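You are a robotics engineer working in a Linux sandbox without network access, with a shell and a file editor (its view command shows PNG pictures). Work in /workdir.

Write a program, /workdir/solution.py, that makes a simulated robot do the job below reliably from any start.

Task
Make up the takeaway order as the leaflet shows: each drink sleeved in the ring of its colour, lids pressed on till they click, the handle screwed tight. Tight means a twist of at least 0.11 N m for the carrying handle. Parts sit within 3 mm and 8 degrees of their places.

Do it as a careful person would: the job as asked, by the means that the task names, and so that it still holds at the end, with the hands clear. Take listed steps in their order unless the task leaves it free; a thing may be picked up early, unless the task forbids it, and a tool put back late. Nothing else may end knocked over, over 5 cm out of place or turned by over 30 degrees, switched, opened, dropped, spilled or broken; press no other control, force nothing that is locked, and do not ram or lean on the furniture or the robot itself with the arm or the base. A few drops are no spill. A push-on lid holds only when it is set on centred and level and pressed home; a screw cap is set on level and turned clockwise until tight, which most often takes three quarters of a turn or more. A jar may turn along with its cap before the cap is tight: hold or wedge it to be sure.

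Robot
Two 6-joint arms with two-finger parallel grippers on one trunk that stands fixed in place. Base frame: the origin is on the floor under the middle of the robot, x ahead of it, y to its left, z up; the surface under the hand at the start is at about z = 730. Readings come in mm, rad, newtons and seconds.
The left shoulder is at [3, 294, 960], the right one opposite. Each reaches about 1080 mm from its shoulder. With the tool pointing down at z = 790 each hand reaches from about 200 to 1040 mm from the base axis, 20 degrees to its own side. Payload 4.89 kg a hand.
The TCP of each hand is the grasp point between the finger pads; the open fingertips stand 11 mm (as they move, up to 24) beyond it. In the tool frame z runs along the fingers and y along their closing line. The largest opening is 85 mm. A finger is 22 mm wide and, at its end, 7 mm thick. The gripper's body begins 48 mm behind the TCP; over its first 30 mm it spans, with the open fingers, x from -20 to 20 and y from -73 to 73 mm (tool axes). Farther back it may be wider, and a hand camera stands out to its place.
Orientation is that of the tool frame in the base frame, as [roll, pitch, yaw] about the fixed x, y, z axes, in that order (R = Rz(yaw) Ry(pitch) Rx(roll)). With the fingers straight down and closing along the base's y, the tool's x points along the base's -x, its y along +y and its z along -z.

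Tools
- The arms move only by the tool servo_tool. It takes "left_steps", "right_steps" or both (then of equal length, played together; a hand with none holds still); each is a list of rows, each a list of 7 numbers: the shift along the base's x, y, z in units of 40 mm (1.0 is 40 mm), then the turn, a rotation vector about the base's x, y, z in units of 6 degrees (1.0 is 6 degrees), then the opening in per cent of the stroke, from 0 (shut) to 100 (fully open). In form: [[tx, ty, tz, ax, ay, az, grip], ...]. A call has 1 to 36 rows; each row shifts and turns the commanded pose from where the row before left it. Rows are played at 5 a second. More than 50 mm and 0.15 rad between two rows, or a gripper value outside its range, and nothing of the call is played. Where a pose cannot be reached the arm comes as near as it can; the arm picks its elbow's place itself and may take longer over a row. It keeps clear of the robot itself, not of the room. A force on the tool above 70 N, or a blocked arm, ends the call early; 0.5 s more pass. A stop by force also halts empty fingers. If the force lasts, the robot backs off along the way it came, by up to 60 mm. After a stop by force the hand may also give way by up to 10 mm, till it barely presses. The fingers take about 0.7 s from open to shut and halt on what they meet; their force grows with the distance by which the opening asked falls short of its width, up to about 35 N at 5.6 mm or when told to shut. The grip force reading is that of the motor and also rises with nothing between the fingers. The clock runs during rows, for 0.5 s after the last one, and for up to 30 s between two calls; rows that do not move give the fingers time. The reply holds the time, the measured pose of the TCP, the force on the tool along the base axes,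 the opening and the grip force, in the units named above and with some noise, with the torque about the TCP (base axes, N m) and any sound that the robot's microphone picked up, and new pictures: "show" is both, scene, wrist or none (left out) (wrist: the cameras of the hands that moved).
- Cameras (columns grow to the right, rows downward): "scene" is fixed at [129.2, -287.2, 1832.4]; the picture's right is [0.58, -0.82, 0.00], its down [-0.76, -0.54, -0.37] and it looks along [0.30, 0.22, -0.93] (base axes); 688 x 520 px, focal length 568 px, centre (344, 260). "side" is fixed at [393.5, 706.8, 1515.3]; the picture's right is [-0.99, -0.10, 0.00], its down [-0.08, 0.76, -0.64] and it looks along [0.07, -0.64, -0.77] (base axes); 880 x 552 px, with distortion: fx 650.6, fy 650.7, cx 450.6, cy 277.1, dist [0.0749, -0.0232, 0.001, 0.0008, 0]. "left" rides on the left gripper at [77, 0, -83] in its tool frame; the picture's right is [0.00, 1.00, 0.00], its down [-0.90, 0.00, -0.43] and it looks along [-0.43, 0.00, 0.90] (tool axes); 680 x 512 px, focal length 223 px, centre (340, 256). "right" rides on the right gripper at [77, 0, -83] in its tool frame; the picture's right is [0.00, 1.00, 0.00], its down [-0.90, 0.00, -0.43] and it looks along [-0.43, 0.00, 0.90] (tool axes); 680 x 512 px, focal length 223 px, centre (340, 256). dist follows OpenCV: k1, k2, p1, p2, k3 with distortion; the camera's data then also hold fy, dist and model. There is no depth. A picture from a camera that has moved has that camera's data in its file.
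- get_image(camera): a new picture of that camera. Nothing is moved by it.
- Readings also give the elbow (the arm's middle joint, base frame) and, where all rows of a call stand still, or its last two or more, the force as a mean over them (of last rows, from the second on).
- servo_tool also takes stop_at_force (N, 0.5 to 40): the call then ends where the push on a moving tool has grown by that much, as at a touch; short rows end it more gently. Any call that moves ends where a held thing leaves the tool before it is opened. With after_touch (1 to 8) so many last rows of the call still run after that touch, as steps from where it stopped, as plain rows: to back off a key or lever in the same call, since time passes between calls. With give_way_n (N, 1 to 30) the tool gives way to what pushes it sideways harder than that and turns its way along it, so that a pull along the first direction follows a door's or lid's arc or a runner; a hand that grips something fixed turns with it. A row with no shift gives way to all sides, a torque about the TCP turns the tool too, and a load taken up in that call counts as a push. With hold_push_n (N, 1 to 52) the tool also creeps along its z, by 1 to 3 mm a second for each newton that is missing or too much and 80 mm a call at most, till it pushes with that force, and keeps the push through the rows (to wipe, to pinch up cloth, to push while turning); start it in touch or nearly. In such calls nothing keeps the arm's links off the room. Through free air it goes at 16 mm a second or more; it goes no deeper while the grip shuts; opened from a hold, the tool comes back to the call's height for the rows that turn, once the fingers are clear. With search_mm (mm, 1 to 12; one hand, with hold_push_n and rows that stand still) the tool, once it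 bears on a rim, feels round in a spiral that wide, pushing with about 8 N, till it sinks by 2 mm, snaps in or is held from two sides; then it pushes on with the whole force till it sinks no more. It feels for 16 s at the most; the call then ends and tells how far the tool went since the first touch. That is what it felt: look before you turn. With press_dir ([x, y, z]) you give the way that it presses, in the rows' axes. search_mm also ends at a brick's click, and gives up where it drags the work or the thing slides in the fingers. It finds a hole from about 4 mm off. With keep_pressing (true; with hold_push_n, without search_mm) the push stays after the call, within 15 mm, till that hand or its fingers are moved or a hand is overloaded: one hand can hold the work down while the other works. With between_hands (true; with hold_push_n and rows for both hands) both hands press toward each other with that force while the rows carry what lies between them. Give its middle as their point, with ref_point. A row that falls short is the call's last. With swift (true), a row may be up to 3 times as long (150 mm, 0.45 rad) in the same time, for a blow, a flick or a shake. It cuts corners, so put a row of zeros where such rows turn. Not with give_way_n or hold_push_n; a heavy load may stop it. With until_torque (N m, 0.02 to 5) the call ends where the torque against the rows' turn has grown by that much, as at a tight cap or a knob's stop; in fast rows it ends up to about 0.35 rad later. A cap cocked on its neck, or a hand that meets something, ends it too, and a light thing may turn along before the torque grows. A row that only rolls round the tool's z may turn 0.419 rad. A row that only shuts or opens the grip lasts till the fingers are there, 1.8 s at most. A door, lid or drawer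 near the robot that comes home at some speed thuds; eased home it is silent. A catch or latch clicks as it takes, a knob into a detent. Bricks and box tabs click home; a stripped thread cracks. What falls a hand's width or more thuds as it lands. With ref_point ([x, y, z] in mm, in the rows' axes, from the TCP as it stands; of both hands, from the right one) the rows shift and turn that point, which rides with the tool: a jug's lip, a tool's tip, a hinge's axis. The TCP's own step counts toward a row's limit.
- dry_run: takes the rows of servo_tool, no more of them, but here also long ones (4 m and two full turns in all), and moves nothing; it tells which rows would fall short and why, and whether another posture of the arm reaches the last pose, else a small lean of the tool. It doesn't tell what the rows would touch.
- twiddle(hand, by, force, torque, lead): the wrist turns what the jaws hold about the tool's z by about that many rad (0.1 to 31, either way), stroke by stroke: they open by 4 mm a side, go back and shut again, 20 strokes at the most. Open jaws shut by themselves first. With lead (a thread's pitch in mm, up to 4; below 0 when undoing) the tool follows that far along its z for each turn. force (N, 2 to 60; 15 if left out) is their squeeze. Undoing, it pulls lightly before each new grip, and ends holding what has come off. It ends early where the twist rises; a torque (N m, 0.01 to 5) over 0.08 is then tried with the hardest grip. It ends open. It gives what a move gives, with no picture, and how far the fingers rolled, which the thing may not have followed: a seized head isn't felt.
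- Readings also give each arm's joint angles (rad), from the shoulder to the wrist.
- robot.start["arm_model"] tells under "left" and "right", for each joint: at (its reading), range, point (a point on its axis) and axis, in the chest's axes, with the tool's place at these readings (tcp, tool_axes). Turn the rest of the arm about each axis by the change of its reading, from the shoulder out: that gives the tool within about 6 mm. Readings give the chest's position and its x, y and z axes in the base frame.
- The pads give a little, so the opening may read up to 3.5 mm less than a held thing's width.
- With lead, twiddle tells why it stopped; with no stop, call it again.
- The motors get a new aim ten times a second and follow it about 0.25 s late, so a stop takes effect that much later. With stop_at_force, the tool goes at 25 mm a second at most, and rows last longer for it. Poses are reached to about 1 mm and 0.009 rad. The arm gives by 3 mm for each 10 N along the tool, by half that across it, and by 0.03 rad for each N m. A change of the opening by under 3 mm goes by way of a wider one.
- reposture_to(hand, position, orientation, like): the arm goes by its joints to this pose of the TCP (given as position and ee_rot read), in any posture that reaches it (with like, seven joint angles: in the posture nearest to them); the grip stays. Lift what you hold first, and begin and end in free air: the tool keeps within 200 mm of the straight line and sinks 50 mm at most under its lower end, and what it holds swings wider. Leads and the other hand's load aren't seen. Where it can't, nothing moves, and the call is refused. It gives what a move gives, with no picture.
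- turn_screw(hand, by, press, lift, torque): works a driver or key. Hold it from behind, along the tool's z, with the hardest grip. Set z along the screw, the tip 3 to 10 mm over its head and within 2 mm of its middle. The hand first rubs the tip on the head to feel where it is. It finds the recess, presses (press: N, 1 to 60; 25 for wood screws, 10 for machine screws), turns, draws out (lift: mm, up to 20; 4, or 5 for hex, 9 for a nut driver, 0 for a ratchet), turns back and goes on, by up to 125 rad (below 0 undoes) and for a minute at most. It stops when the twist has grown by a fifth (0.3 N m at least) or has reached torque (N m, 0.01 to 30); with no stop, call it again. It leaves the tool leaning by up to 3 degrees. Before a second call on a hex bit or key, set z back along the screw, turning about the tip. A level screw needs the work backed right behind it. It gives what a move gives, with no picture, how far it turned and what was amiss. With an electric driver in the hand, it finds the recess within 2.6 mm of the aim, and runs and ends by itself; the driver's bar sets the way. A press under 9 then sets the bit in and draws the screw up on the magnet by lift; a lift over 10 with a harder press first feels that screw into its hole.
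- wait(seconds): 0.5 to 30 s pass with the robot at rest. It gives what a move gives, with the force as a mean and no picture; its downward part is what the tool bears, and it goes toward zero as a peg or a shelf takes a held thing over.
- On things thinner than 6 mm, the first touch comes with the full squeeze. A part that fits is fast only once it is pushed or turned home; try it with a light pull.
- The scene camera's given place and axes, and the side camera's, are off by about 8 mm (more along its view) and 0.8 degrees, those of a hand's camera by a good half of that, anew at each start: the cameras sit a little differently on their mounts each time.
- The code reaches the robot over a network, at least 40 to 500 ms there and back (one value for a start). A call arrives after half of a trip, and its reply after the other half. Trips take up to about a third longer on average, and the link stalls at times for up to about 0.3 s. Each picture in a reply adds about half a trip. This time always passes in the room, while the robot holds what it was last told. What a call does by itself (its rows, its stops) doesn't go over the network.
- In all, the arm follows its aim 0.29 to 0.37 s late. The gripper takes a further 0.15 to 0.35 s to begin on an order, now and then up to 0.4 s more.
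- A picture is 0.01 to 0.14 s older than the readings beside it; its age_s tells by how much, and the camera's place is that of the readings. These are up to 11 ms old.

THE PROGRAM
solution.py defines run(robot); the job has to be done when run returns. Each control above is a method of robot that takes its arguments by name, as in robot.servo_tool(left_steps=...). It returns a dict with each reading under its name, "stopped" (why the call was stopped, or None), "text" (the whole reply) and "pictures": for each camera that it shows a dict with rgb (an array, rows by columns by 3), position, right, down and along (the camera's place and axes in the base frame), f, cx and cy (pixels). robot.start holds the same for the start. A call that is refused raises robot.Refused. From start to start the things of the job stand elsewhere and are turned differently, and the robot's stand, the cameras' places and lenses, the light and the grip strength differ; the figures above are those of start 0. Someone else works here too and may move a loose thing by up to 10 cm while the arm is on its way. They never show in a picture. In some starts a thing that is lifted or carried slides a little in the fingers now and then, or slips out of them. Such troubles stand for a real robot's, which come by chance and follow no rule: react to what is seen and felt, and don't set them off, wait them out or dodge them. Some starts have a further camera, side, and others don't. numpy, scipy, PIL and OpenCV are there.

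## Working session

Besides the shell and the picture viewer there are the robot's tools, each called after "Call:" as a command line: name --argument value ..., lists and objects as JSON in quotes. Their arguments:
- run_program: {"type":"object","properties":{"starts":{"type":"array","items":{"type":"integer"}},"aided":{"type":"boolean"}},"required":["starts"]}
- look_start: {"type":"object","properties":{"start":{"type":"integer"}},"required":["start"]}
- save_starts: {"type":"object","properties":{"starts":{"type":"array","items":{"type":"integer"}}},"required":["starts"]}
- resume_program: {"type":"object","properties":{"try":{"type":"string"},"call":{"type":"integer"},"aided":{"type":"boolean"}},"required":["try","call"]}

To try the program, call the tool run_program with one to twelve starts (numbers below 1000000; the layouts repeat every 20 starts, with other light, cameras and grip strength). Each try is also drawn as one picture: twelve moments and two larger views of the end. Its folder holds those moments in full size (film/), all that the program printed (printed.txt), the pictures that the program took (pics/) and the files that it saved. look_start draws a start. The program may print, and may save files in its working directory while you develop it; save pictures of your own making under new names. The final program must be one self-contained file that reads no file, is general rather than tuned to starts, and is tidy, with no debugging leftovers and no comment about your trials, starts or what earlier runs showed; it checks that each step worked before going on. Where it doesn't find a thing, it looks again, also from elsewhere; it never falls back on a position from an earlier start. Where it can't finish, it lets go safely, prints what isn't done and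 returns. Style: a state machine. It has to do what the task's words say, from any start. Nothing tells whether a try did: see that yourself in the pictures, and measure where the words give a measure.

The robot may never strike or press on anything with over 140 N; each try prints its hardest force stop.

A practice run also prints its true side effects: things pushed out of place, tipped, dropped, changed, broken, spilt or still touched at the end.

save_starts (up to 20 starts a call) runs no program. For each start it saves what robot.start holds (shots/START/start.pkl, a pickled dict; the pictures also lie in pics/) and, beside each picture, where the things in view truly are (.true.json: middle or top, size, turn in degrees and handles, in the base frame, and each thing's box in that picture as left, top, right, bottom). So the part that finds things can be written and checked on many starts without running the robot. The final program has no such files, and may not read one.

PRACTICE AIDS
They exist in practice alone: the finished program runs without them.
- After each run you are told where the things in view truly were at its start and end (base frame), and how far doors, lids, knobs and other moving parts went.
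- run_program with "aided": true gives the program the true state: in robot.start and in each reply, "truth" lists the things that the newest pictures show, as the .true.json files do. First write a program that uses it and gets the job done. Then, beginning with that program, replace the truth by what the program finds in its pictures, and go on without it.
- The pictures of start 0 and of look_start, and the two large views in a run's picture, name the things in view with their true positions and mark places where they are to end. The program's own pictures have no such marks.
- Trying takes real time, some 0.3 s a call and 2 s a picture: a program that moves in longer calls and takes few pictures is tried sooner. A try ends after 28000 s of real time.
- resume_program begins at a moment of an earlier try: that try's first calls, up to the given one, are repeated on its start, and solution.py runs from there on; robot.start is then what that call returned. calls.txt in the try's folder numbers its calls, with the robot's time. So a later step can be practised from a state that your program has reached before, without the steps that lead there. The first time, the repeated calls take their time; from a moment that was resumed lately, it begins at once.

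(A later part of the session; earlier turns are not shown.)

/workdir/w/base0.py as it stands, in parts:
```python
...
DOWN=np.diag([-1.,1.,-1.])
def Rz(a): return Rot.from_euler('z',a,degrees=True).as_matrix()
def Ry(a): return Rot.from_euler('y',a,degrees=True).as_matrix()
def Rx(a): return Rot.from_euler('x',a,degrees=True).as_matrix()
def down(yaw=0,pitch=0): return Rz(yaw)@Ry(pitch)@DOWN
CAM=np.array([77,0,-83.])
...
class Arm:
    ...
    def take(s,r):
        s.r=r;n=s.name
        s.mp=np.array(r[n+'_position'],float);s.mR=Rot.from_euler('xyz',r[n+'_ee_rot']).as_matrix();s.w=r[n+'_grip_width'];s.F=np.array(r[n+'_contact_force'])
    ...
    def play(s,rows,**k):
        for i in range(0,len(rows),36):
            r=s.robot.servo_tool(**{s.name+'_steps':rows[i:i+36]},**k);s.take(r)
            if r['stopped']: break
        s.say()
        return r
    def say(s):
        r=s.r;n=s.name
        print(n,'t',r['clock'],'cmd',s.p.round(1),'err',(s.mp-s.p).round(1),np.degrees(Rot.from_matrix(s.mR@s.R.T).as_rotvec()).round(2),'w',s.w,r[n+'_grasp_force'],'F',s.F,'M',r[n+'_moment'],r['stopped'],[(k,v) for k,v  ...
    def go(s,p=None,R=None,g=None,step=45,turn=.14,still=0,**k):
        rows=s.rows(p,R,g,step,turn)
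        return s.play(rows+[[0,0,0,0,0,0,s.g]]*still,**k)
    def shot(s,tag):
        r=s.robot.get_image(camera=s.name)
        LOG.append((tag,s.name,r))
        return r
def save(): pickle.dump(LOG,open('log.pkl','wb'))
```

Call:
run_program --starts '[0]' --aided true

```text
start 0: the program ran to its end; ended at 96 s after 87 calls; force stops 0; side effects: none; picture: runs/002_start0/film.png
truly, at the start (base frame, mm): cup carrier middle [606.0, -57.0, 742.0], turned -93.0 degrees; cup sleeve middle [764.0, 326.0, 747.0], turned 90.0 degrees; espresso cup middle [598.0, -525.0, 763.0], turned 108.0 degrees; cream pot middle [621.0, 363.0, 742.0], turned 157.0 degrees; cup sleeve middle [388.0, -316.0, 747.0], turned -133.0 degrees; decaf cup middle [686.0, 146.0, 763.0], turned -83.0 degrees; cream pot middle [462.0, -426.0, 742.0], turned -41.0 degrees; cup sleeve middle [486.0, 197.0, 747.0], turned -146.0 degrees; macchiato cup middle [398.0, 266.0, 763.0], turned 96.0 degrees; cream pot middle [402.0, 31.0, 742.0], turned -18.0 degrees; cup sleeve middle [567.0, -381.0, 747.0], turned 162.0 degrees; mocha cup middle [647.0, -270.0, 763.0], turned -147.0 degrees; cream pot middle [421.0, -216.0, 742.0], turned 157.0 degrees; wrapped biscuit middle [425.0, -62.0, 761.0], turned -96.0 degrees; wrapped biscuit middle [417.0, -141.0, 761.0], turned -96.0 degrees; sip lid middle [464.0, 357.0, 738.0], turned -153.0 degrees
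truly, at the end (base frame, mm): cup carrier middle [606.0, -57.0, 742.0], turned -93.0 degrees; cup sleeve middle [764.0, 326.0, 747.0], turned 90.0 degrees; espresso cup middle [598.0, -525.0, 763.0], turned 108.0 degrees; cream pot middle [637.0, 436.0, 742.0], turned 155.0 degrees; cup sleeve middle [388.0, -316.0, 747.0], turned -133.0 degrees; decaf cup middle [686.0, 146.0, 763.0], turned -83.0 degrees; cream pot middle [462.0, -426.0, 742.0], turned -41.0 degrees; cup sleeve middle [486.0, 197.0, 747.0], turned -146.0 degrees; macchiato cup middle [398.0, 266.0, 763.0], turned 96.0 degrees; cream pot middle [402.0, 31.0, 742.0], turned -18.0 degrees; cup sleeve middle [567.0, -381.0, 747.0], turned 162.0 degrees; mocha cup middle [647.0, -270.0, 763.0], turned -147.0 degrees; cream pot middle [421.0, -216.0, 742.0], turned 157.0 degrees; wrapped biscuit middle [425.0, -62.0, 761.0], turned -96.0 degrees; wrapped biscuit middle [417.0, -141.0, 761.0], turned -96.0 degrees; sip lid middle [464.0, 357.0, 738.0], turned -153.0 degrees
3 0.1 F [-0.8  0.5  0.6] M [-0.03, -0.02, 0.03] None [("left joints allow a turn about the tool's z of", [2.793, -3.142])]
left t 75.8 cmd [631. 363. 880.] err [-3.1 18.9 -7.2] [-0.28 18.11  0.13] w 85.3 0.2 F [-0.2 -0.1 -0.1] M [0.0, 0.02, -0.02] None [("left joints allow a turn about the tool's z of", [2.793, -3.142])]
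left t 78.7 cmd [425. -62. 880.] err [-4.1 18.4 -6.9] [ 0.02 18.11  0.09] w 85.3 0.0 F [-0.3 -0.5  0.2] M [-0.01, -0.01, -0.03] None [("left joints allow a turn about the tool's z of", [3.491, -2.443])]
left t 79.9 cmd [485. -62. 817.] err [-3.1 19.  -5.8] [-0.11 18.28  0.11] w 85.3 0.0 F [0.2 0.2 0.2] M [0.05, 0.01, -0.04] None [("left joints allow a turn about the tool's z of", [3.491, -2.443])]
left t 81.3 cmd [425. -62. 817.] err [-3.1 19.  -5.4] [-0.22 18.11  0.12] w 85.3 0.1 F [-0.1  0.3 -0.3] M [-0.03, -0.01, -0.01] None [("left joints allow a turn about the tool's z of", [3.491, -2.443])]
left t 83.4 cmd [435. -62. 832.] err [-3.  19.1 -5.6] [-0.08 18.07 -0.03] w 85.3 0.2 F [ 0.3 -0.2 -0.3] M [-0.01, -0.04, 0.0] None [("left joints allow a turn about the tool's z of", [3.665, -2.269])]
left t 85.5 cmd [435. -62. 950.] err [-1.8 18.5 -6. ] [-0.19 17.99 -0.06] w 85.3 0.1 F [ 0.1 -0.4 -0.1] M [-0.01, 0.01, -0.01] None [("left joints allow a turn about the tool's z of", [3.491, -2.443])]
left t 88.1 cmd [500. 300. 950.] err [-2.4 16.  -6. ] [-0.36 18.11 -0.03] w 85.3 0.0 F [-0.5  0.9  0.4] M [-0.05, 0.02, 0.02] None [("left joints allow a turn about the tool's z of", [2.967, -2.967])]
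right t 89.9 cmd [ 458. -347.  900.] err [-1.7 -0.6  0.5] [-0.09  0.   -0.03] w 85.4 0.1 F [0.1 0.2 0.8] M [-0.01, -0.01, 0.03] None [("right joints allow a turn about the tool's z of", [3.142, -2.793])]
right t 91.3 cmd [ 520. -347.  900.] err [0.1 0.6 1.7] [ 0.03  0.11 -0.03] w 85.4 0.1 F [-0.1 -0.4 -0.2] M [-0.03, 0.03, -0.01] None [("right joints allow a turn about the tool's z of", [3.142, -2.793])]
right t 93.6 cmd [ 458. -347.  880.] err [10.5  0.8  3.9] [-0.07  8.8   0.03] w 85.4 0.1 F [ 0.8 -0.5 -0.1] M [-0.02, 0.02, 0.0] None [('right hand out of reach, approached as far as the arm can', "row 7 (row 7: the arm would meet the robot's body; short by 10.0 mm and 0.122 rad)"), ("right joints allow a turn about the tool's z of", [3.142, -2.793])]
right t 95.9 cmd [ 458. -347.  950.] err [10.7  0.3  3.3] [-0.03  8.71  0.04] w 85.4 0.1 F [ 0.  -0.3  0.3] M [-0.03, 0.03, -0.03] None [("right joints allow a turn about the tool's z of", [3.142, -2.793])]
```

```bash
cd /workdir; ls runs/002_start0 runs/002_start0/pics | head -30; head -3 runs/002_start0/calls.txt; cut -c1-330 runs/002_start0/printed.txt | sed 's/("left joints allow.*//' | head -75
```

```text
runs/002_start0:
calls.txt
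film
film.png
log.pkl
pics
printed.txt
solution.py

runs/002_start0/pics:
000_left.json
000_left.png
000_right.json
000_right.png
000_scene.json
000_scene.png
000_side.json
000_side.png
002_left.json
002_left.png
004_left.json
004_left.png
007_left.json
007_left.png
009_left.json
009_left.png
011_left.json
011_left.png
013_left.json
013_left.png
1 2.2 s servo_tool
2 2.3 s get_image
3 3.9 s servo_tool
['Refused', 'start']
left t 2.2 cmd [914.3 140.5 966.7] err [-1.1  1.2  1.7] [-0.01  0.39  0.12] w 85.3 0.1 F [ 0.2  0.  -0.5] M [0.01, -0.01, 0.01] None [
left t 3.9 cmd [909.8  40.5 966.7] err [-0.2  2.1  0.5] [0.08 0.22 0.13] w 85.3 0.1 F [0.3 0.7 0. ] M [0.02, 0.0, 0.02] None [
left t 5.4 cmd [905.3 -59.5 966.7] err [-0.2  1.7  0.1] [0.08 0.22 0.13] w 85.3 0.0 F [ 0.  -0.6 -0.2] M [0.02, 0.02, 0.03] None [
left t 7.0 cmd [ 900.5 -164.5  966.7] err [-1.1 18.7 -0.8] [-0.07  0.11  0.02] w 85.3 0.2 F [ 1.  -0.5 -0.5] M [0.0, 0.0, 0.0] None [('left hand out of reach, approached as far as the arm can', 'row 3 (row 3: joint 3 at its end (1 is at the shoulder); short by 18.0 mm and 0.0 rad)'), 
left t 8.7 cmd [862.8 -59.5 892.8] err [-0.4 18.   0.1] [-0.17 -0.12  0.07] w 85.3 0.0 F [-0.3  0.1 -0.3] M [-0.01, -0.04, -0.01] None [
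left t 10.2 cmd [867.3  40.5 892.8] err [ 0.9 18.3  0.2] [-0.17 -0.17 -0.04] w 85.3 0.1 F [ 0.8  1.1 -0.6] M [-0.04, 0.02, -0.03] None [
left t 11.8 cmd [871.8 140.5 892.8] err [-0.7 19.1  1.7] [-0.17 -0.17 -0.04] w 85.3 0.0 F [-0.5  1.   0. ] M [0.01, -0.02, 0.0] None [
left t 13.1 cmd [842.   90.5 844.9] err [-0.1 17.9  0.5] [-0.08 -0.18  0.02] w 85.3 0.0 F [-0.7 -0.5 -0.6] M [-0.01, 0.01, 0.02] None [
left t 15.1 cmd [ 833.  -109.5  844.9] err [ 0.5 18.   0.2] [-0.02 -0.01  0.12] w 85.3 0.0 F [-0.1 -0.1  0.3] M [0.01, -0.03, -0.01] None [
taken
clock: 15.1
left_position: [833.5, -91.5, 845.1]
left_ee_rot: [3.142, 0.611, 3.109]
left_contact_force: [-0.1, -0.1, 0.3]
left_moment: [0.01, -0.03, -0.01]
left_grip_width: 85.3
left_grasp_force: 0.0
left_joint angles: [0.508, 1.049, 0.0, 1.002, 2.609, 1.836, 0.398]
left_elbow: [377.4, 233.7, 1169.2]
right_position: [565.8, -428.8, 1074.2]
right_ee_rot: [3.141, 0.0, 3.141]
right_contact_force: [0.6, 0.0, 0.1]
right_moment: [0.0, 0.0, 0.0]
right_grip_width: 85.4
right_grasp_force: 0.0
right_joint angles: [-0.284, 0.005, 0.0, 1.744, 1.747, 1.571, -0.284]
right_elbow: [64.7, -414.9, 1385.3]
left joints allow a turn about the tool's z of: [3.316, -2.618]
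chest position: [0.2, -0.1, 959.9]
chest axes: [[1.0, -0.0001, 0.0], [0.0001, 1.0, 0.0001], [0.0, -0.0001, 1.0]]
left t 17.0 cmd [640. -57. 930.] err [-0.6 18.3 -2.2] [-0.21 -0.46  0.09] w 85.3 0.1 F [-0.7  0.1  0. ] M [0.0, 0.01, -0.04] None [
left t 18.2 cmd [606. -57. 880.] err [-0.3 18.1 -0.8] [-0.09 -0.23  0.09] w 85.3 0.1 F [-0.6 -0.7 -0.8] M [-0.01, -0.03, -0.01] None [
left t 19.5 cmd [606. -57. 820.] err [ 0.5 18.4 -1.8] [-0.03 -0.23  0.02] w 85.3 0.1 F [ 0.5  0.3 -0.4] M [0.01, -0.02, -0.03] None [
left t 22.1 cmd [606. -57. 820.] err [-0.3 19.3  0.1] [-0.19 -0.01  0.21] w 85.3 0.0 F [-0.1  0.1  1. ] M [0.0, 0.01, -0.01] None [
left t 24.6 cmd [606. -57. 820.] err [-0.1 18.9  0.3] [-0.15  0.19 -0.01] w 85.3 0.1 F [-0.8  0.3 -0.2] M [0.01, 0.01, 0.02] None [
left t 30.1 cmd [606. -57. 820.] err [-0.3 18.4  0.3] [ 0.23 -0.17  0.19] w 85.3 0.0 F [ 0.4  0.7 -0.4] M [0.0, 0.0, 0.0] None [
left t 32.7 cmd [606.   0. 900.] err [-0.9 17.8  1.3] [-0.21 -0.23  0.09] w 85.3 0.1 F [-0.1  0.5  0. ] M [-0.04, -0.01, 0.0] None [
left t 33.7 cmd [606.   0. 880.] err [-0.6 18.1  1.4] [-0.09 -0.23  0.09] w 85.3 0.0 F [-0.9 -0.2 -0.3] M [-0.01, 0.01, -0.02] None [
left t 35.3 cmd [686. 146. 880.] err [-0.2 18.4  0.9] [-0.21 -0.11  0.09] w 85.3 0.0 F [-0.6  0.4 -0.6] M [-0.03, 0.03, 0.0] None [
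left t 36.5 cmd [746. 146. 826.] err [ 0.8 17.  -0.2] [-0.09 -0.11  0.09] w 85.3 0.1 F [-0.2 -0.1  0.2] M [-0.06, 0.0, -0.05] None [
left t 37.8 cmd [686. 146. 826.] err [-0.4 18.3 -0.3] [-0.09 -0.34  0.09] w 85.3 0.2 F [-0.7  0.2 -0.3] M [-0.04, 0.02, 0.01] None [
left t 39.9 cmd [696. 146. 841.] err [-1.2 17.9  0.3] [-0.31  0.14 -0.1 ] w 85.3 0.0 F [ 0.4  0.1 -0.2] M [-0.01, 0.03, 0.02] None [
left t 42.1 cmd [696. 146. 880.] err [-0.1 17.6  0.4] [-0.32 -0.11  0.09] w 85.3 0.1 F [-0.1 -0.2  0.8] M [0.02, -0.01, -0.03] None [
left t 43.9 cmd [486. 197. 880.] err [-0.9 19.5  0.9] [-0.32 -0.11  0.09] w 85.3 0.1 F [-0.1  0.4 -0.4] M [0.0, -0.02, 0.03] None [
left t 45.3 cmd [546. 197. 794.] err [ 0.9 17.8  1.6] [-0.21  0.23  0.09] w 85.3 0.1 F [ 0.5  0.3 -0.3] M [0.01, -0.01, 0.02] None [
left t 46.6 cmd [486. 197. 794.] err [ 0.9 17.4  1.1] [-0.21 -0.11  0.09] w 85.3 0.1 F [ 0.3  0.3 -0.2] M [0.0, -0.03, -0.01] None [
left t 48.8 cmd [496. 197. 809.] err [ 0.  19.1  0. ] [-0.15  0.19 -0.17] w 85.3 0.1 F [-1.  -0.2  0.7] M [-0.04, -0.01, 0.01] None [
left t 50.9 cmd [496. 197. 880.] err [ 0.2 18.1 -1.2] [-0.21 -0.11 -0.09] w 85.3 0.0 F [ 0.  -0.4  0. ] M [0.01, 0.0, 0.01] None [
left t 52.3 cmd [398. 266. 880.] err [-0.3 18.1 -2.1] [-0.32 -0.29 -0.09] w 85.3 0.0 F [-0.4  1.3 -0.4] M [-0.02, 0.0, 0.0] None [
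left t 53.5 cmd [458. 266. 826.] err [ 0.6 19.4 -0.7] [-0.21  0.11 -0.09] w 85.3 0.1 F [0.1 0.4 1.1] M [0.03, 0.02, 0.01] None [
left t 54.8 cmd [398. 266. 826.] err [ 0.2 17.8 -2.3] [-0.21 -0.23 -0.09] w 85.3 0.0 F [ 0.4 -0.1 -0.9] M [-0.01, -0.01, -0.03] None [
left t 56.5 cmd [408. 266. 841.] err [-4.1 18.1 -6.7] [-0.09 18.19 -0.29] w 85.3 0.1 F [-0.6  0.   0.1] M [0.01, 0.01, 0.0] None [('left hand out of reach, approached as far as the arm can', "row 4 (row 4: the arm would meet the robot's body; short by 1.0 mm and 0.052 rad)"), 
left t 58.8 cmd [408. 266. 880.] err [-3.7 18.3 -5.9] [-0.1  18.11  0.1 ] w 85.3 0.0 F [ 0.3 -0.2  0.6] M [0.01, -0.02, -0.05] None [
left t 60.1 cmd [464. 357. 880.] err [-5.2 18.3 -6.3] [-0.28 18.22  0.13] w 85.3 0.1 F [ 0.4 -0.2 -0.9] M [0.01, 0.0, -0.02] None [
left t 61.5 cmd [524. 357. 776.] err [-2.9 18.5 -8.4] [-0.22 18.28  0.12] w 85.3 0.0 F [ 0.9 -0.1  0.2] M [-0.02, 0.02, -0.03] None [
left t 62.9 cmd [464. 357. 776.] err [-2.6 19.1 -7.4] [-0.22 17.99  0.12] w 85.3 0.1 F [-0.3  0.3  0.8] M [0.01, -0.03, 0.03] None [
left t 65.0 cmd [474. 357. 791.] err [-4.  18.7 -7. ] [-0.09 18.3   0.04] w 85.3 0.0 F [ 0.5 -1.3  0.3] M [-0.01, -0.05, -0.02] None [
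left t 67.2 cmd [474. 357. 880.] err [-2.8 18.8 -7.2] [ 0.17 17.99  0.17] w 85.3 0.1 F [0.4 0.  0. ] M [0.02, 0.01, -0.03] None [
left t 68.7 cmd [621. 363. 880.] err [-4.4 18.4 -6.7] [-0.11 18.28  0.11] w 85.3 0.0 F [ 0.5 -0.1 -0.7] M [-0.02, 0.01, -0.03] None [
left t 70.1 cmd [681. 363. 784.] err [-3.9 19.  -7.2] [-0.22 18.28  0.12] w 85.3 0.0 F [-0.4  0.6  0.1] M [0.01, 0.05, -0.01] None [
left t 71.5 cmd [621. 363. 784.] err [-3.9 18.2 -7.7] [-0.23 18.11  0.18] w 85.3 0.0 F [-0.9  0.1  0.2] M [-0.02, 0.02, 0.01] None [
left t 73.6 cmd [631. 363. 799.] err [-3.9 18.2 -6. ] [-0.18 17.96 -0.03] w 85.3 0.1 F [-0.8  0.5  0.6] M [-0.03, -0.02, 0.03] None [
left t 75.8 cmd [631. 363. 880.] err [-3.1 18.9 -7.2] [-0.28 18.11  0.13] w 85.3 0.2 F [-0.2 -0.1 -0.1] M [0.0, 0.02, -0.02] None [
left t 78.7 cmd [425. -62. 880.] err [-4.1 18.4 -6.9] [ 0.02 18.11  0.09] w 85.3 0.0 F [-0.3 -0.5  0.2] M [-0.01, -0.01, -0.03] None [
left t 79.9 cmd [485. -62. 817.] err [-3.1 19.  -5.8] [-0.11 18.28  0.11] w 85.3 0.0 F [0.2 0.2 0.2] M [0.05, 0.01, -0.04] None [
left t 81.3 cmd [425. -62. 817.] err [-3.1 19.  -5.4] [-0.22 18.11  0.12] w 85.3 0.1 F [-0.1  0.3 -0.3] M [-0.03, -0.01, -0.01] None [
left t 83.4 cmd [435. -62. 832.] err [-3.  19.1 -5.6] [-0.08 18.07 -0.03] w 85.3 0.2 F [ 0.3 -0.2 -0.3] M [-0.01, -0.04, 0.0] None [
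left t 85.5 cmd [435. -62. 950.] err [-1.8 18.5 -6. ] [-0.19 17.99 -0.06] w 85.3 0.1 F [ 0.1 -0.4 -0.1] M [-0.01, 0.01, -0.01] None [
left t 88.1 cmd [500. 300. 950.] err [-2.4 16.  -6. ] [-0.36 18.11 -0.03] w 85.3 0.0 F [-0.5  0.9  0.4] M [-0.05, 0.02, 0.02] None [
right t 89.9 cmd [ 458. -347.  900.] err [-1.7 -0.6  0.5] [-0.09  0.   -0.03] w 85.4 0.1 F [0.1 0.2 0.8] M [-0.01, -0.01, 0.03] None [("right joints allow a turn about the tool's z of", [3.142, -2.793])]
right t 91.3 cmd [ 520. -347.  900.] err [0.1 0.6 1.7] [ 0.03  0.11 -0.03] w 85.4 0.1 F [-0.1 -0.4 -0.2] M [-0.03, 0.03, -0.01] None [("right joints allow a turn about the tool's z of", [3.142, -2.793])]
right t 93.6 cmd [ 458. -347.  880.] err [10.5  0.8  3.9] [-0.07  8.8   0.03] w 85.4 0.1 F [ 0.8 -0.5 -0.1] M [-0.02, 0.02, 0.0] None [('right hand out of reach, approached as far as the arm can', "row 7 (row 7: the arm would meet the robot's body; short by 10.0 mm and 0.122 rad)"), ("right joints allow a turn about the tool's z
right t 95.9 cmd [ 458. -347.  950.] err [10.7  0.3  3.3] [-0.03  8.71  0.04] w 85.4 0.1 F [ 0.  -0.3  0.3] M [-0.03, 0.03, -0.03] None [("right joints allow a turn about the tool's z of", [3.142, -2.793])]
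```

```bash
cd /workdir/w; cat > mont.py <<'E'
import pickle,numpy as np,cv2
def load(run): return pickle.load(open(f'/workdir/runs/{run}/log.pkl','rb'))
def grid(ims,cols,out):
    h=max(i.shape[0] for i in ims);w=max(i.shape[1] for i in ims)
    ims=[np.pad(i,((0,h-i.shape[0]),(0,w-i.shape[1]),(0,0))) for i in ims]
    while len(ims)%cols: ims.append(np.zeros_like(ims[0]))
    cv2.imwrite(out,np.vstack([np.hstack(ims[i:i+cols]) for i in range(0,len(ims),cols)])[:,:,::-1])
def up(im,k): return cv2.resize(np.ascontiguousarray(im),None,fx=k,fy=k,interpolation=cv2.INTER_CUBIC)
E
python3 - <<'E'
from mont import *
L=load('002_start0')
ims=[r['pictures'][n]['rgb'] for t,n,r in L if t=='leaf']
grid([up(ims[i][20:440,60:620][::-1,::-1],1.5) for i in (0,2,5,7)],2,'a.png')
E
```

```text
(no output)
```

View /workdir/w/a.png

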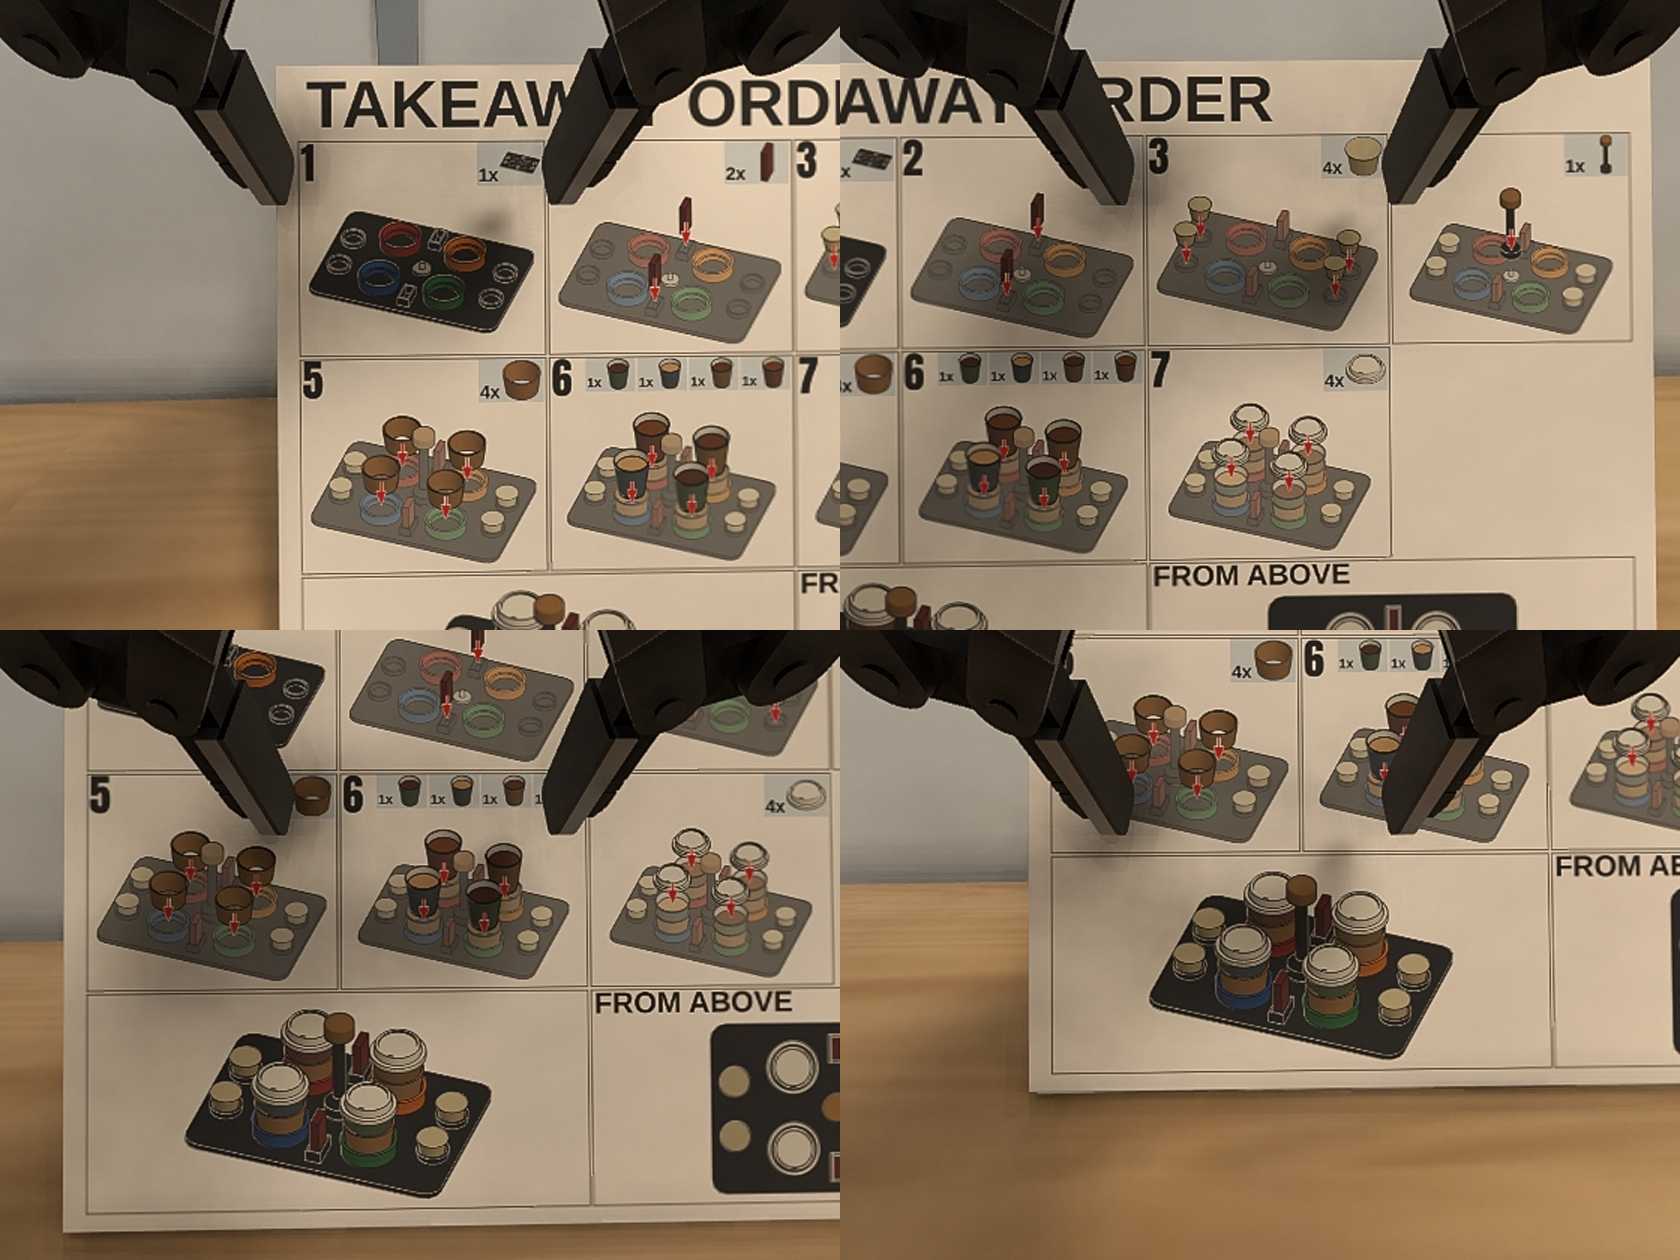

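```bash
cd /workdir/w; python3 - <<'E'
from mont import *
L=load('002_start0')
print([(i,t) for i,(t,n,r) in enumerate(L)])
ims=[r['pictures'][n]['rgb'] for t,n,r in L]
grid([ims[i][:400] for i in (8,9,10,12)],2,'a.png')
grid([ims[i][60:400,130:530] for i in (14,15,16,17,18,19,23,25,29,31,32,34)],4,'b.png')
E
```

```text
[(0, 'leaf'), (1, 'leaf'), (2, 'leaf'), (3, 'leaf'), (4, 'leaf'), (5, 'leaf'), (6, 'leaf'), (7, 'leaf'), (8, 'leaf'), (9, 'carrier'), (10, 'carrier'), (11, 'carrier'), (12, 'carrier'), (13, 'carrier'), (14, 'decaf'), (15, 'decaf'), (16, 'decaf'), (17, 'sleeve'), (18, 'sleeve'), (19, 'sleeve'), (20, 'macc'), (21, 'macc'), (22, 'macc'), (23, 'lid'), (24, 'lid'), (25, 'lid'), (26, 'pot'), (27, 'pot'), (28, 'pot'), (29, 'bisc'), (30, 'bisc'), (31, 'bisc'), (32, 'handle'), (33, 'handle'), (34, 'handle')]
```

View /workdir/w/a.png

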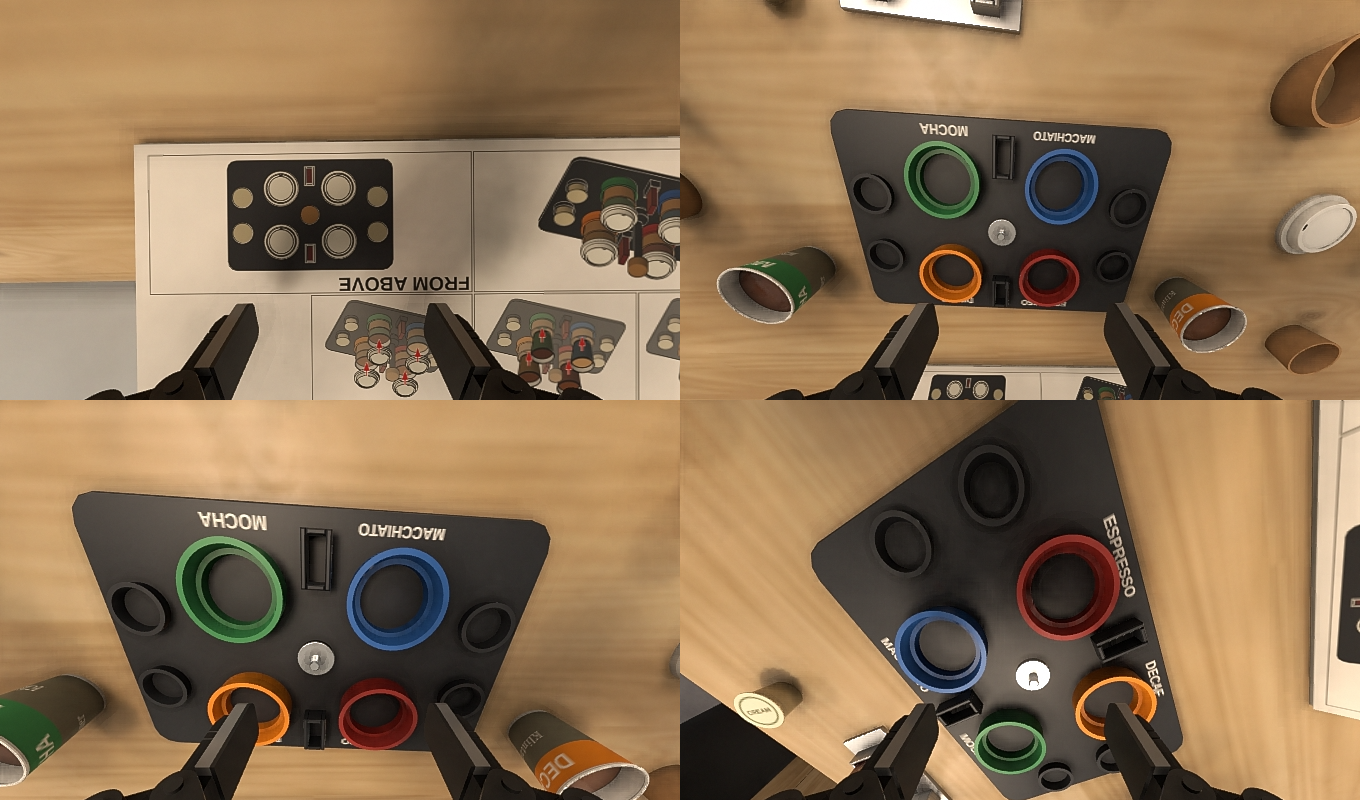

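View /workdir/w/b.png

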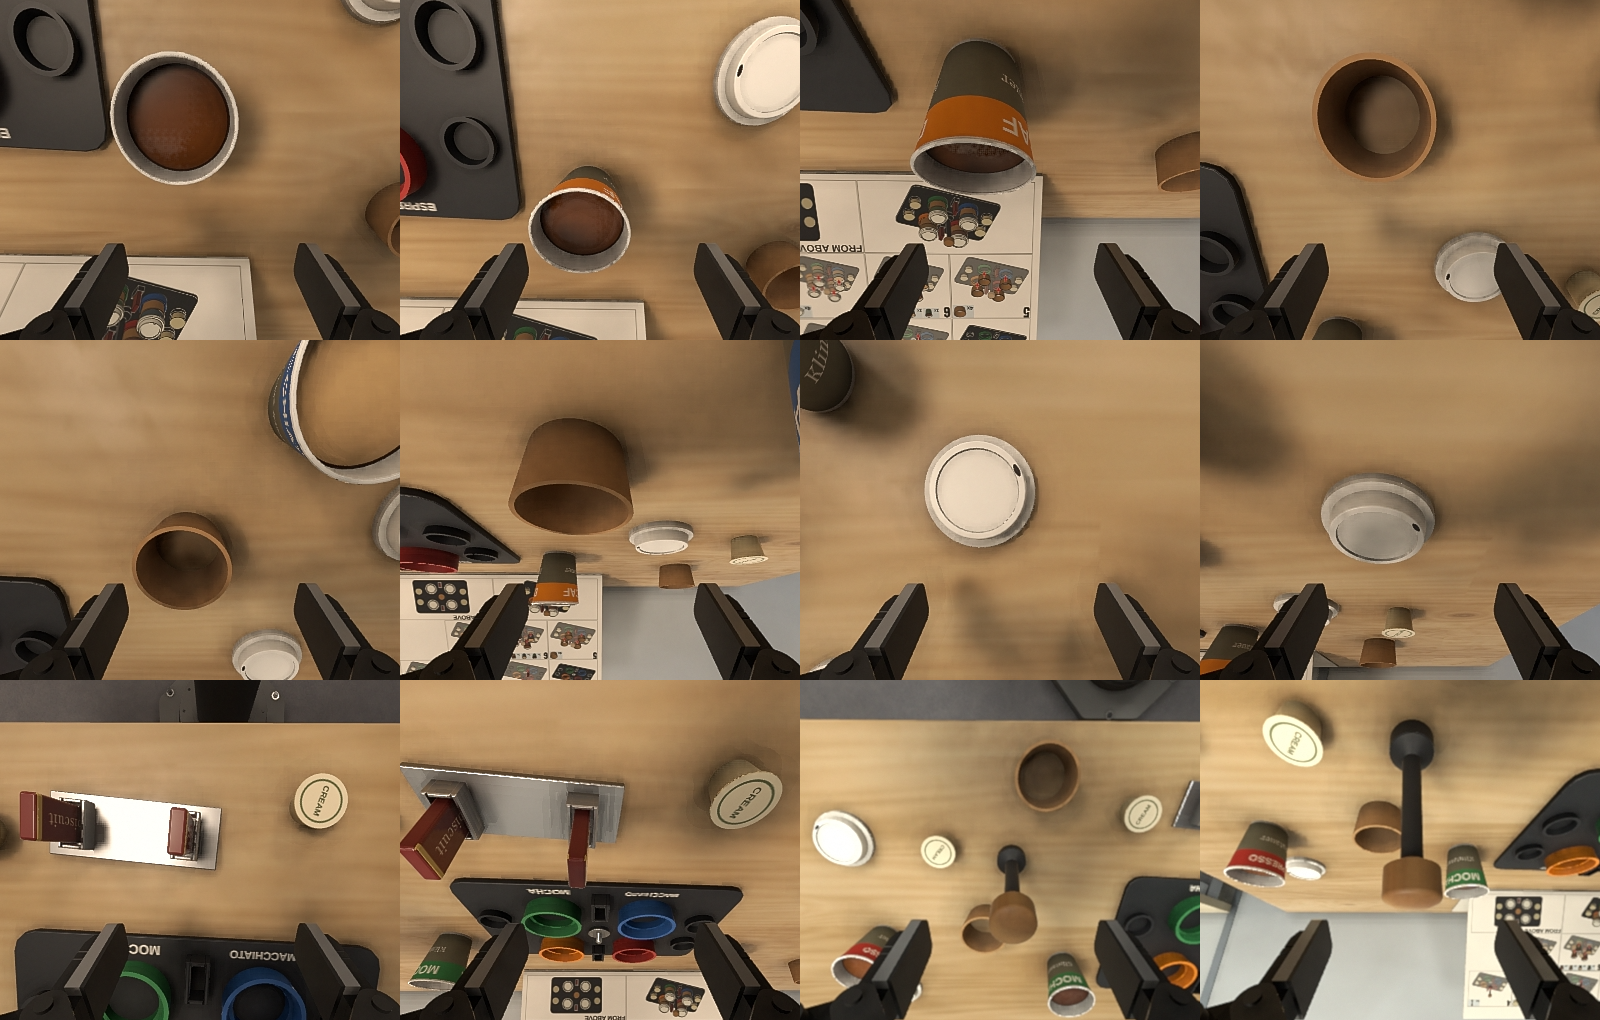

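```bash
cd /workdir; python3 - <<'E'
s=open('w/base0.py').read()
s=s.replace("""            if r['stopped']: break
""","""            if r['stopped'] or any('out of reach' in k for k in r):
                s.say();s.p=s.mp.copy();s.R=s.mR.copy();return r
""")
s=s.replace("print(n,'t'","P(n,'t'").replace("('left_','right_','chest')","('left_','right_','chest','left joints','right joints')")
s=s.replace("LOG=[]","LOG=[]\ndef P(*a):\n    with open('out.txt','a') as f: print(*a,file=f)")
open('w/base0.py','w').write(s)
E
cat > w/e2.py <<'E'
def run(robot):
    L=Arm(robot,'left');R=Arm(robot,'right')
    C=np.array([606,-57,745.])
    for A,sg in((L,1),(R,-1)):
        for yaw,pitch,roll,d in((0,25,0,220),(0,0,0,180),(0,-20,0,200),(-45,10,20,190),(-90,0,0,170),(-90,30,0,170),(-130,10,-15,200),(45,10,-20,180),(80,5,0,170),(0,10,25,180)):
            Rt=Rz(sg*yaw)@Rx(sg*roll)@Ry(pitch)@DOWN
            cam=C-Rt@np.array([-.2,0,.98])*d
            A.go(cam-Rt@CAM,Rt,still=2)
            A.shot('carrier')
        A.go([560,sg*350,980],down())
    L.go([600,200,900],down())
    for d in([30,0,0],[-30,0,0],[0,30,0],[0,-30,0],[0,0,30],[0,0,-30],[1,0,0],[1,0,0],[-.5,0,0],[-.5,0,0],[0,.5,0],[0,-.5,0]):
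        L.go(L.p+d)
        for k in range(3):
            L.take(robot.wait(seconds=.5));L.say()
    L.go([600,0,950],down())
    Rt=Rz(90)@Ry(-65)@DOWN
    R.go(np.array([600,-260,1010])-Rt@CAM,Rt)
    for g in(100,70,40,0):
        L.go(g=g,still=3);R.shot('grip');L.shot('own')
    for g in(0,40,70,100):
        L.go(R=down(-90),g=g,still=3);R.shot('grip')
    P(robot.dry_run(left_steps=[[20,0,0,0,0,0,100]]))
    P(robot.dry_run(left_steps=[[2,0,0,0,0,0,100]]))
    P(robot.dry_run(left_steps=[[0,-5,0,0,0,0,100]]))
    save()
E
cat w/base0.py w/e2.py > solution.py
```

```text
(no output)
```

Call:
run_program --starts '[0]'

```text
start 0: the program ran to its end; ended at 142 s after 116 calls; force stops 0; side effects: none; picture: runs/003_start0/film.png
truly, at the start (base frame, mm): cup carrier middle [606.0, -57.0, 742.0], turned -93.0 degrees; cup sleeve middle [764.0, 326.0, 747.0], turned 90.0 degrees; espresso cup middle [598.0, -525.0, 763.0], turned 108.0 degrees; cream pot middle [621.0, 363.0, 742.0], turned 157.0 degrees; cup sleeve middle [388.0, -316.0, 747.0], turned -133.0 degrees; decaf cup middle [686.0, 146.0, 763.0], turned -83.0 degrees; cream pot middle [462.0, -426.0, 742.0], turned -41.0 degrees; cup sleeve middle [486.0, 197.0, 747.0], turned -146.0 degrees; macchiato cup middle [398.0, 266.0, 763.0], turned 96.0 degrees; cream pot middle [402.0, 31.0, 742.0], turned -18.0 degrees; cup sleeve middle [567.0, -381.0, 747.0], turned 162.0 degrees; mocha cup middle [647.0, -270.0, 763.0], turned -147.0 degrees; cream pot middle [421.0, -216.0, 742.0], turned 157.0 degrees; wrapped biscuit middle [425.0, -62.0, 761.0], turned -96.0 degrees; wrapped biscuit middle [417.0, -141.0, 761.0], turned -96.0 degrees; sip lid middle [464.0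, 357.0, 738.0], turned -153.0 degrees
truly, at the end (base frame, mm): cup carrier middle [606.0, -57.0, 742.0], turned -93.0 degrees; cup sleeve middle [764.0, 326.0, 747.0], turned 90.0 degrees; espresso cup middle [598.0, -525.0, 763.0], turned 108.0 degrees; cream pot middle [621.0, 363.0, 742.0], turned 157.0 degrees; cup sleeve middle [388.0, -316.0, 747.0], turned -133.0 degrees; decaf cup middle [686.0, 146.0, 763.0], turned -83.0 degrees; cream pot middle [462.0, -426.0, 742.0], turned -41.0 degrees; cup sleeve middle [486.0, 197.0, 747.0], turned -146.0 degrees; macchiato cup middle [398.0, 266.0, 763.0], turned 96.0 degrees; cream pot middle [402.0, 31.0, 742.0], turned -18.0 degrees; cup sleeve middle [567.0, -381.0, 747.0], turned 162.0 degrees; mocha cup middle [647.0, -270.0, 763.0], turned -147.0 degrees; cream pot middle [421.0, -216.0, 742.0], turned 157.0 degrees; wrapped biscuit middle [425.0, -62.0, 761.0], turned -96.0 degrees; wrapped biscuit middle [417.0, -141.0, 761.0], turned -96.0 degrees; sip lid middle [464.0, 357.0, 738.0], turned -153.0 degrees
```

```bash
cd /workdir; sed 's/ w 8.*None / /' runs/003_start0/out.txt | cut -c1-400 | awk 'NR<=22 && /reach/ || NR>22 && NR<72 && (NR%4==0||NR%4==1||NR%4==3) || NR>=72' | sed 's/ F .*//'; cd w; python3 - <<'E'
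from mont import *
L=load('003_start0')
ims=[r['pictures'][n]['rgb'] for t,n,r in L if t=='grip']
grid([up(i[60:400,200:480][::-1,::-1],1.4) for i in ims],4,'a.png')
E
```

```text
left t 65.0 cmd [600. 200. 900.] err [1.3 2.6 1.1] [0.21 0.06 0.02] []
left t 66.0 cmd [630. 200. 900.] err [1.9 2.1 0.3] [ 0.03  0.11 -0.03] []
left t 67.0 cmd [630. 200. 900.] err [1.8 2.  0.4] [ 0.03 -0.   -0.03] []
left t 69.2 cmd [630. 200. 900.] err [1.8 2.1 0.4] [ 0.03 -0.   -0.03] []
left t 70.2 cmd [600. 200. 900.] err [1.9 1.5 0.3] [-0.03 -0.11  0.03] []
left t 71.3 cmd [600. 200. 900.] err [2.1 1.4 0.3] [-0.03 -0.    0.03] []
left t 73.5 cmd [600. 200. 900.] err [2.1 1.4 0.3] [-0.03 -0.    0.03] []
left t 74.5 cmd [600. 230. 900.] err [2.1 0.2 0.3] [-0.09 -0.    0.03] []
left t 75.6 cmd [600. 230. 900.] err [2.3 0.3 0.4] [-0.03 -0.    0.03] []
left t 77.8 cmd [600. 230. 900.] err [2.3 0.3 0.5] [-0.03 -0.    0.03] []
left t 78.8 cmd [600. 200. 900.] err [1.3 1.7 0.5] [0.09 0.   0.03] []
left t 79.8 cmd [600. 200. 900.] err [1.3 1.8 0.6] [-0.03 -0.    0.03] []
left t 82.0 cmd [600. 200. 900.] err [1.3 1.7 0.6] [-0.03 -0.    0.03] []
left t 83.0 cmd [600. 200. 930.] err [1.6 1.1 0.7] [-0.03 -0.    0.03] []
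left t 84.1 cmd [600. 200. 930.] err [1.7 1.2 0.7] [-0.03 -0.    0.03] []
left t 86.3 cmd [600. 200. 930.] err [1.7 1.2 0.7] [-0.03 -0.    0.03] []
left t 87.3 cmd [600. 200. 900.] err [2.6 1.9 0.1] [-0.03 -0.    0.03] []
left t 88.4 cmd [600. 200. 900.] err [2.5 1.9 0.3] [-0.03 -0.    0.03] []
left t 90.6 cmd [600. 200. 900.] err [2.5 1.9 0.3] [-0.03 -0.    0.03] []
left t 91.6 cmd [601. 200. 900.] err [2.1 0.8 0.6] [-0.03 -0.    0.03] []
left t 92.7 cmd [601. 200. 900.] err [2.1 0.9 0.6] [-0.03 -0.    0.03] []
left t 94.8 cmd [601. 200. 900.] err [2.1 0.9 0.6] [-0.03 -0.    0.03] []
left t 95.8 cmd [602. 200. 900.] err [1.1 0.9 0.6] [-0.03 -0.    0.03] []
left t 96.9 cmd [602. 200. 900.] err [1.1 0.9 0.6] [-0.03 -0.    0.03] []
left t 99.1 cmd [602. 200. 900.] err [1.1 0.9 0.6] [-0.03 -0.    0.03] []
left t 100.1 cmd [601.5 200.  900. ] err [1.6 0.9 0.6] [-0.03 -0.    0.03] []
left t 101.2 cmd [601.5 200.  900. ] err [1.6 0.9 0.6] [-0.03 -0.    0.03] []
left t 103.4 cmd [601.5 200.  900. ] err [1.6 0.9 0.6] [-0.03 -0.    0.03] []
left t 104.4 cmd [601. 200. 900.] err [2.1 0.9 0.6] [-0.03 -0.    0.03] []
left t 105.5 cmd [601. 200. 900.] err [2.1 0.9 0.6] [-0.03 -0.    0.03] []
left t 107.7 cmd [601. 200. 900.] err [2.1 0.9 0.6] [-0.03 -0.    0.03] []
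left t 108.7 cmd [601.  200.5 900. ] err [2.1 0.4 0.6] [-0.03 -0.    0.03] []
left t 109.7 cmd [601.  200.5 900. ] err [2.1 0.4 0.6] [-0.03 -0.    0.03] []
left t 111.9 cmd [601.  200.5 900. ] err [2.1 0.4 0.6] [-0.03 -0.    0.03] []
left t 112.9 cmd [601. 200. 900.] err [2.1 0.9 0.6] [-0.03 -0.    0.03] []
left t 114.0 cmd [601. 200. 900.] err [2.1 0.9 0.6] [-0.03 -0.    0.03] []
left t 116.2 cmd [601. 200. 900.] err [2.1 0.9 0.6] [-0.03 -0.    0.03] []
left t 118.0 cmd [600.   0. 950.] err [ 2.2 -0.6 -2. ] [0.21 0.   0.03] []
right t 121.6 cmd [ 600.  -152.2 1044.7] err [1.3 0.9 0.4] [ 0.09  0.04 -0.04] []
left t 123.2 cmd [600.   0. 950.] err [ 2.2 -0.2 -2.1] [ 0.03 -0.   -0.03] []
left t 125.7 cmd [600.   0. 950.] err [ 2.2 -0.2 -2.1] [ 0.03 -0.   -0.03] w 59.2 0.0
left t 128.1 cmd [600.   0. 950.] err [ 2.3 -0.2 -2.1] [ 0.03 -0.   -0.03] w 34.4 0.1
left t 130.6 cmd [600.   0. 950.] err [ 2.3 -0.2 -2.1] [ 0.03 -0.   -0.03] w 0.0 25.3
left t 134.7 cmd [600.   0. 950.] err [2.  0.7 0.4] [-0.11  0.09  0.13] w 0.0 25.7
left t 137.1 cmd [600.   0. 950.] err [2.  0.7 0.4] [-0.11  0.09  0.13] w 33.8 0.1
left t 139.2 cmd [600.   0. 950.] err [2.  0.7 0.4] [-0.11  0.09  0.13] w 60.0 0.2
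left t 141.5 cmd [600.   0. 950.] err [2.  0.7 0.4] [-0.11  0.09  0.13] []
{'stopped': None, 'text': 'left hand would fall short: row 1 (row 1: joint 3 at its end (1 is at the shoulder); short by 552.0 mm and 0.0 rad; no clear posture reaches the last pose from here)', 'left hand would fall short': 'row 1 (row 1: joint 3 at its end (1 is at the shoulder); short by 552.0 mm and 0.0 rad; no clear posture reaches the last pose from here)', 'pictures': {}}
{'stopped': None, 'text': 'every row is in reach', 'every row is in reach': '', 'pictures': {}}
{'stopped': None, 'text': 'left hand would fall short: row 1 (row 1: the arm would meet the other arm; short by 18.0 mm and 0.0 rad; no clear posture reaches the last pose from here; it does with the tool turned by [0.0, -0.262, 0.0] rad about the base axes)', 'left hand would fall short': 'row 1 (row 1: the arm would meet the other arm; short by 18.0 mm and 0.0 rad; no clear posture reaches the l
```

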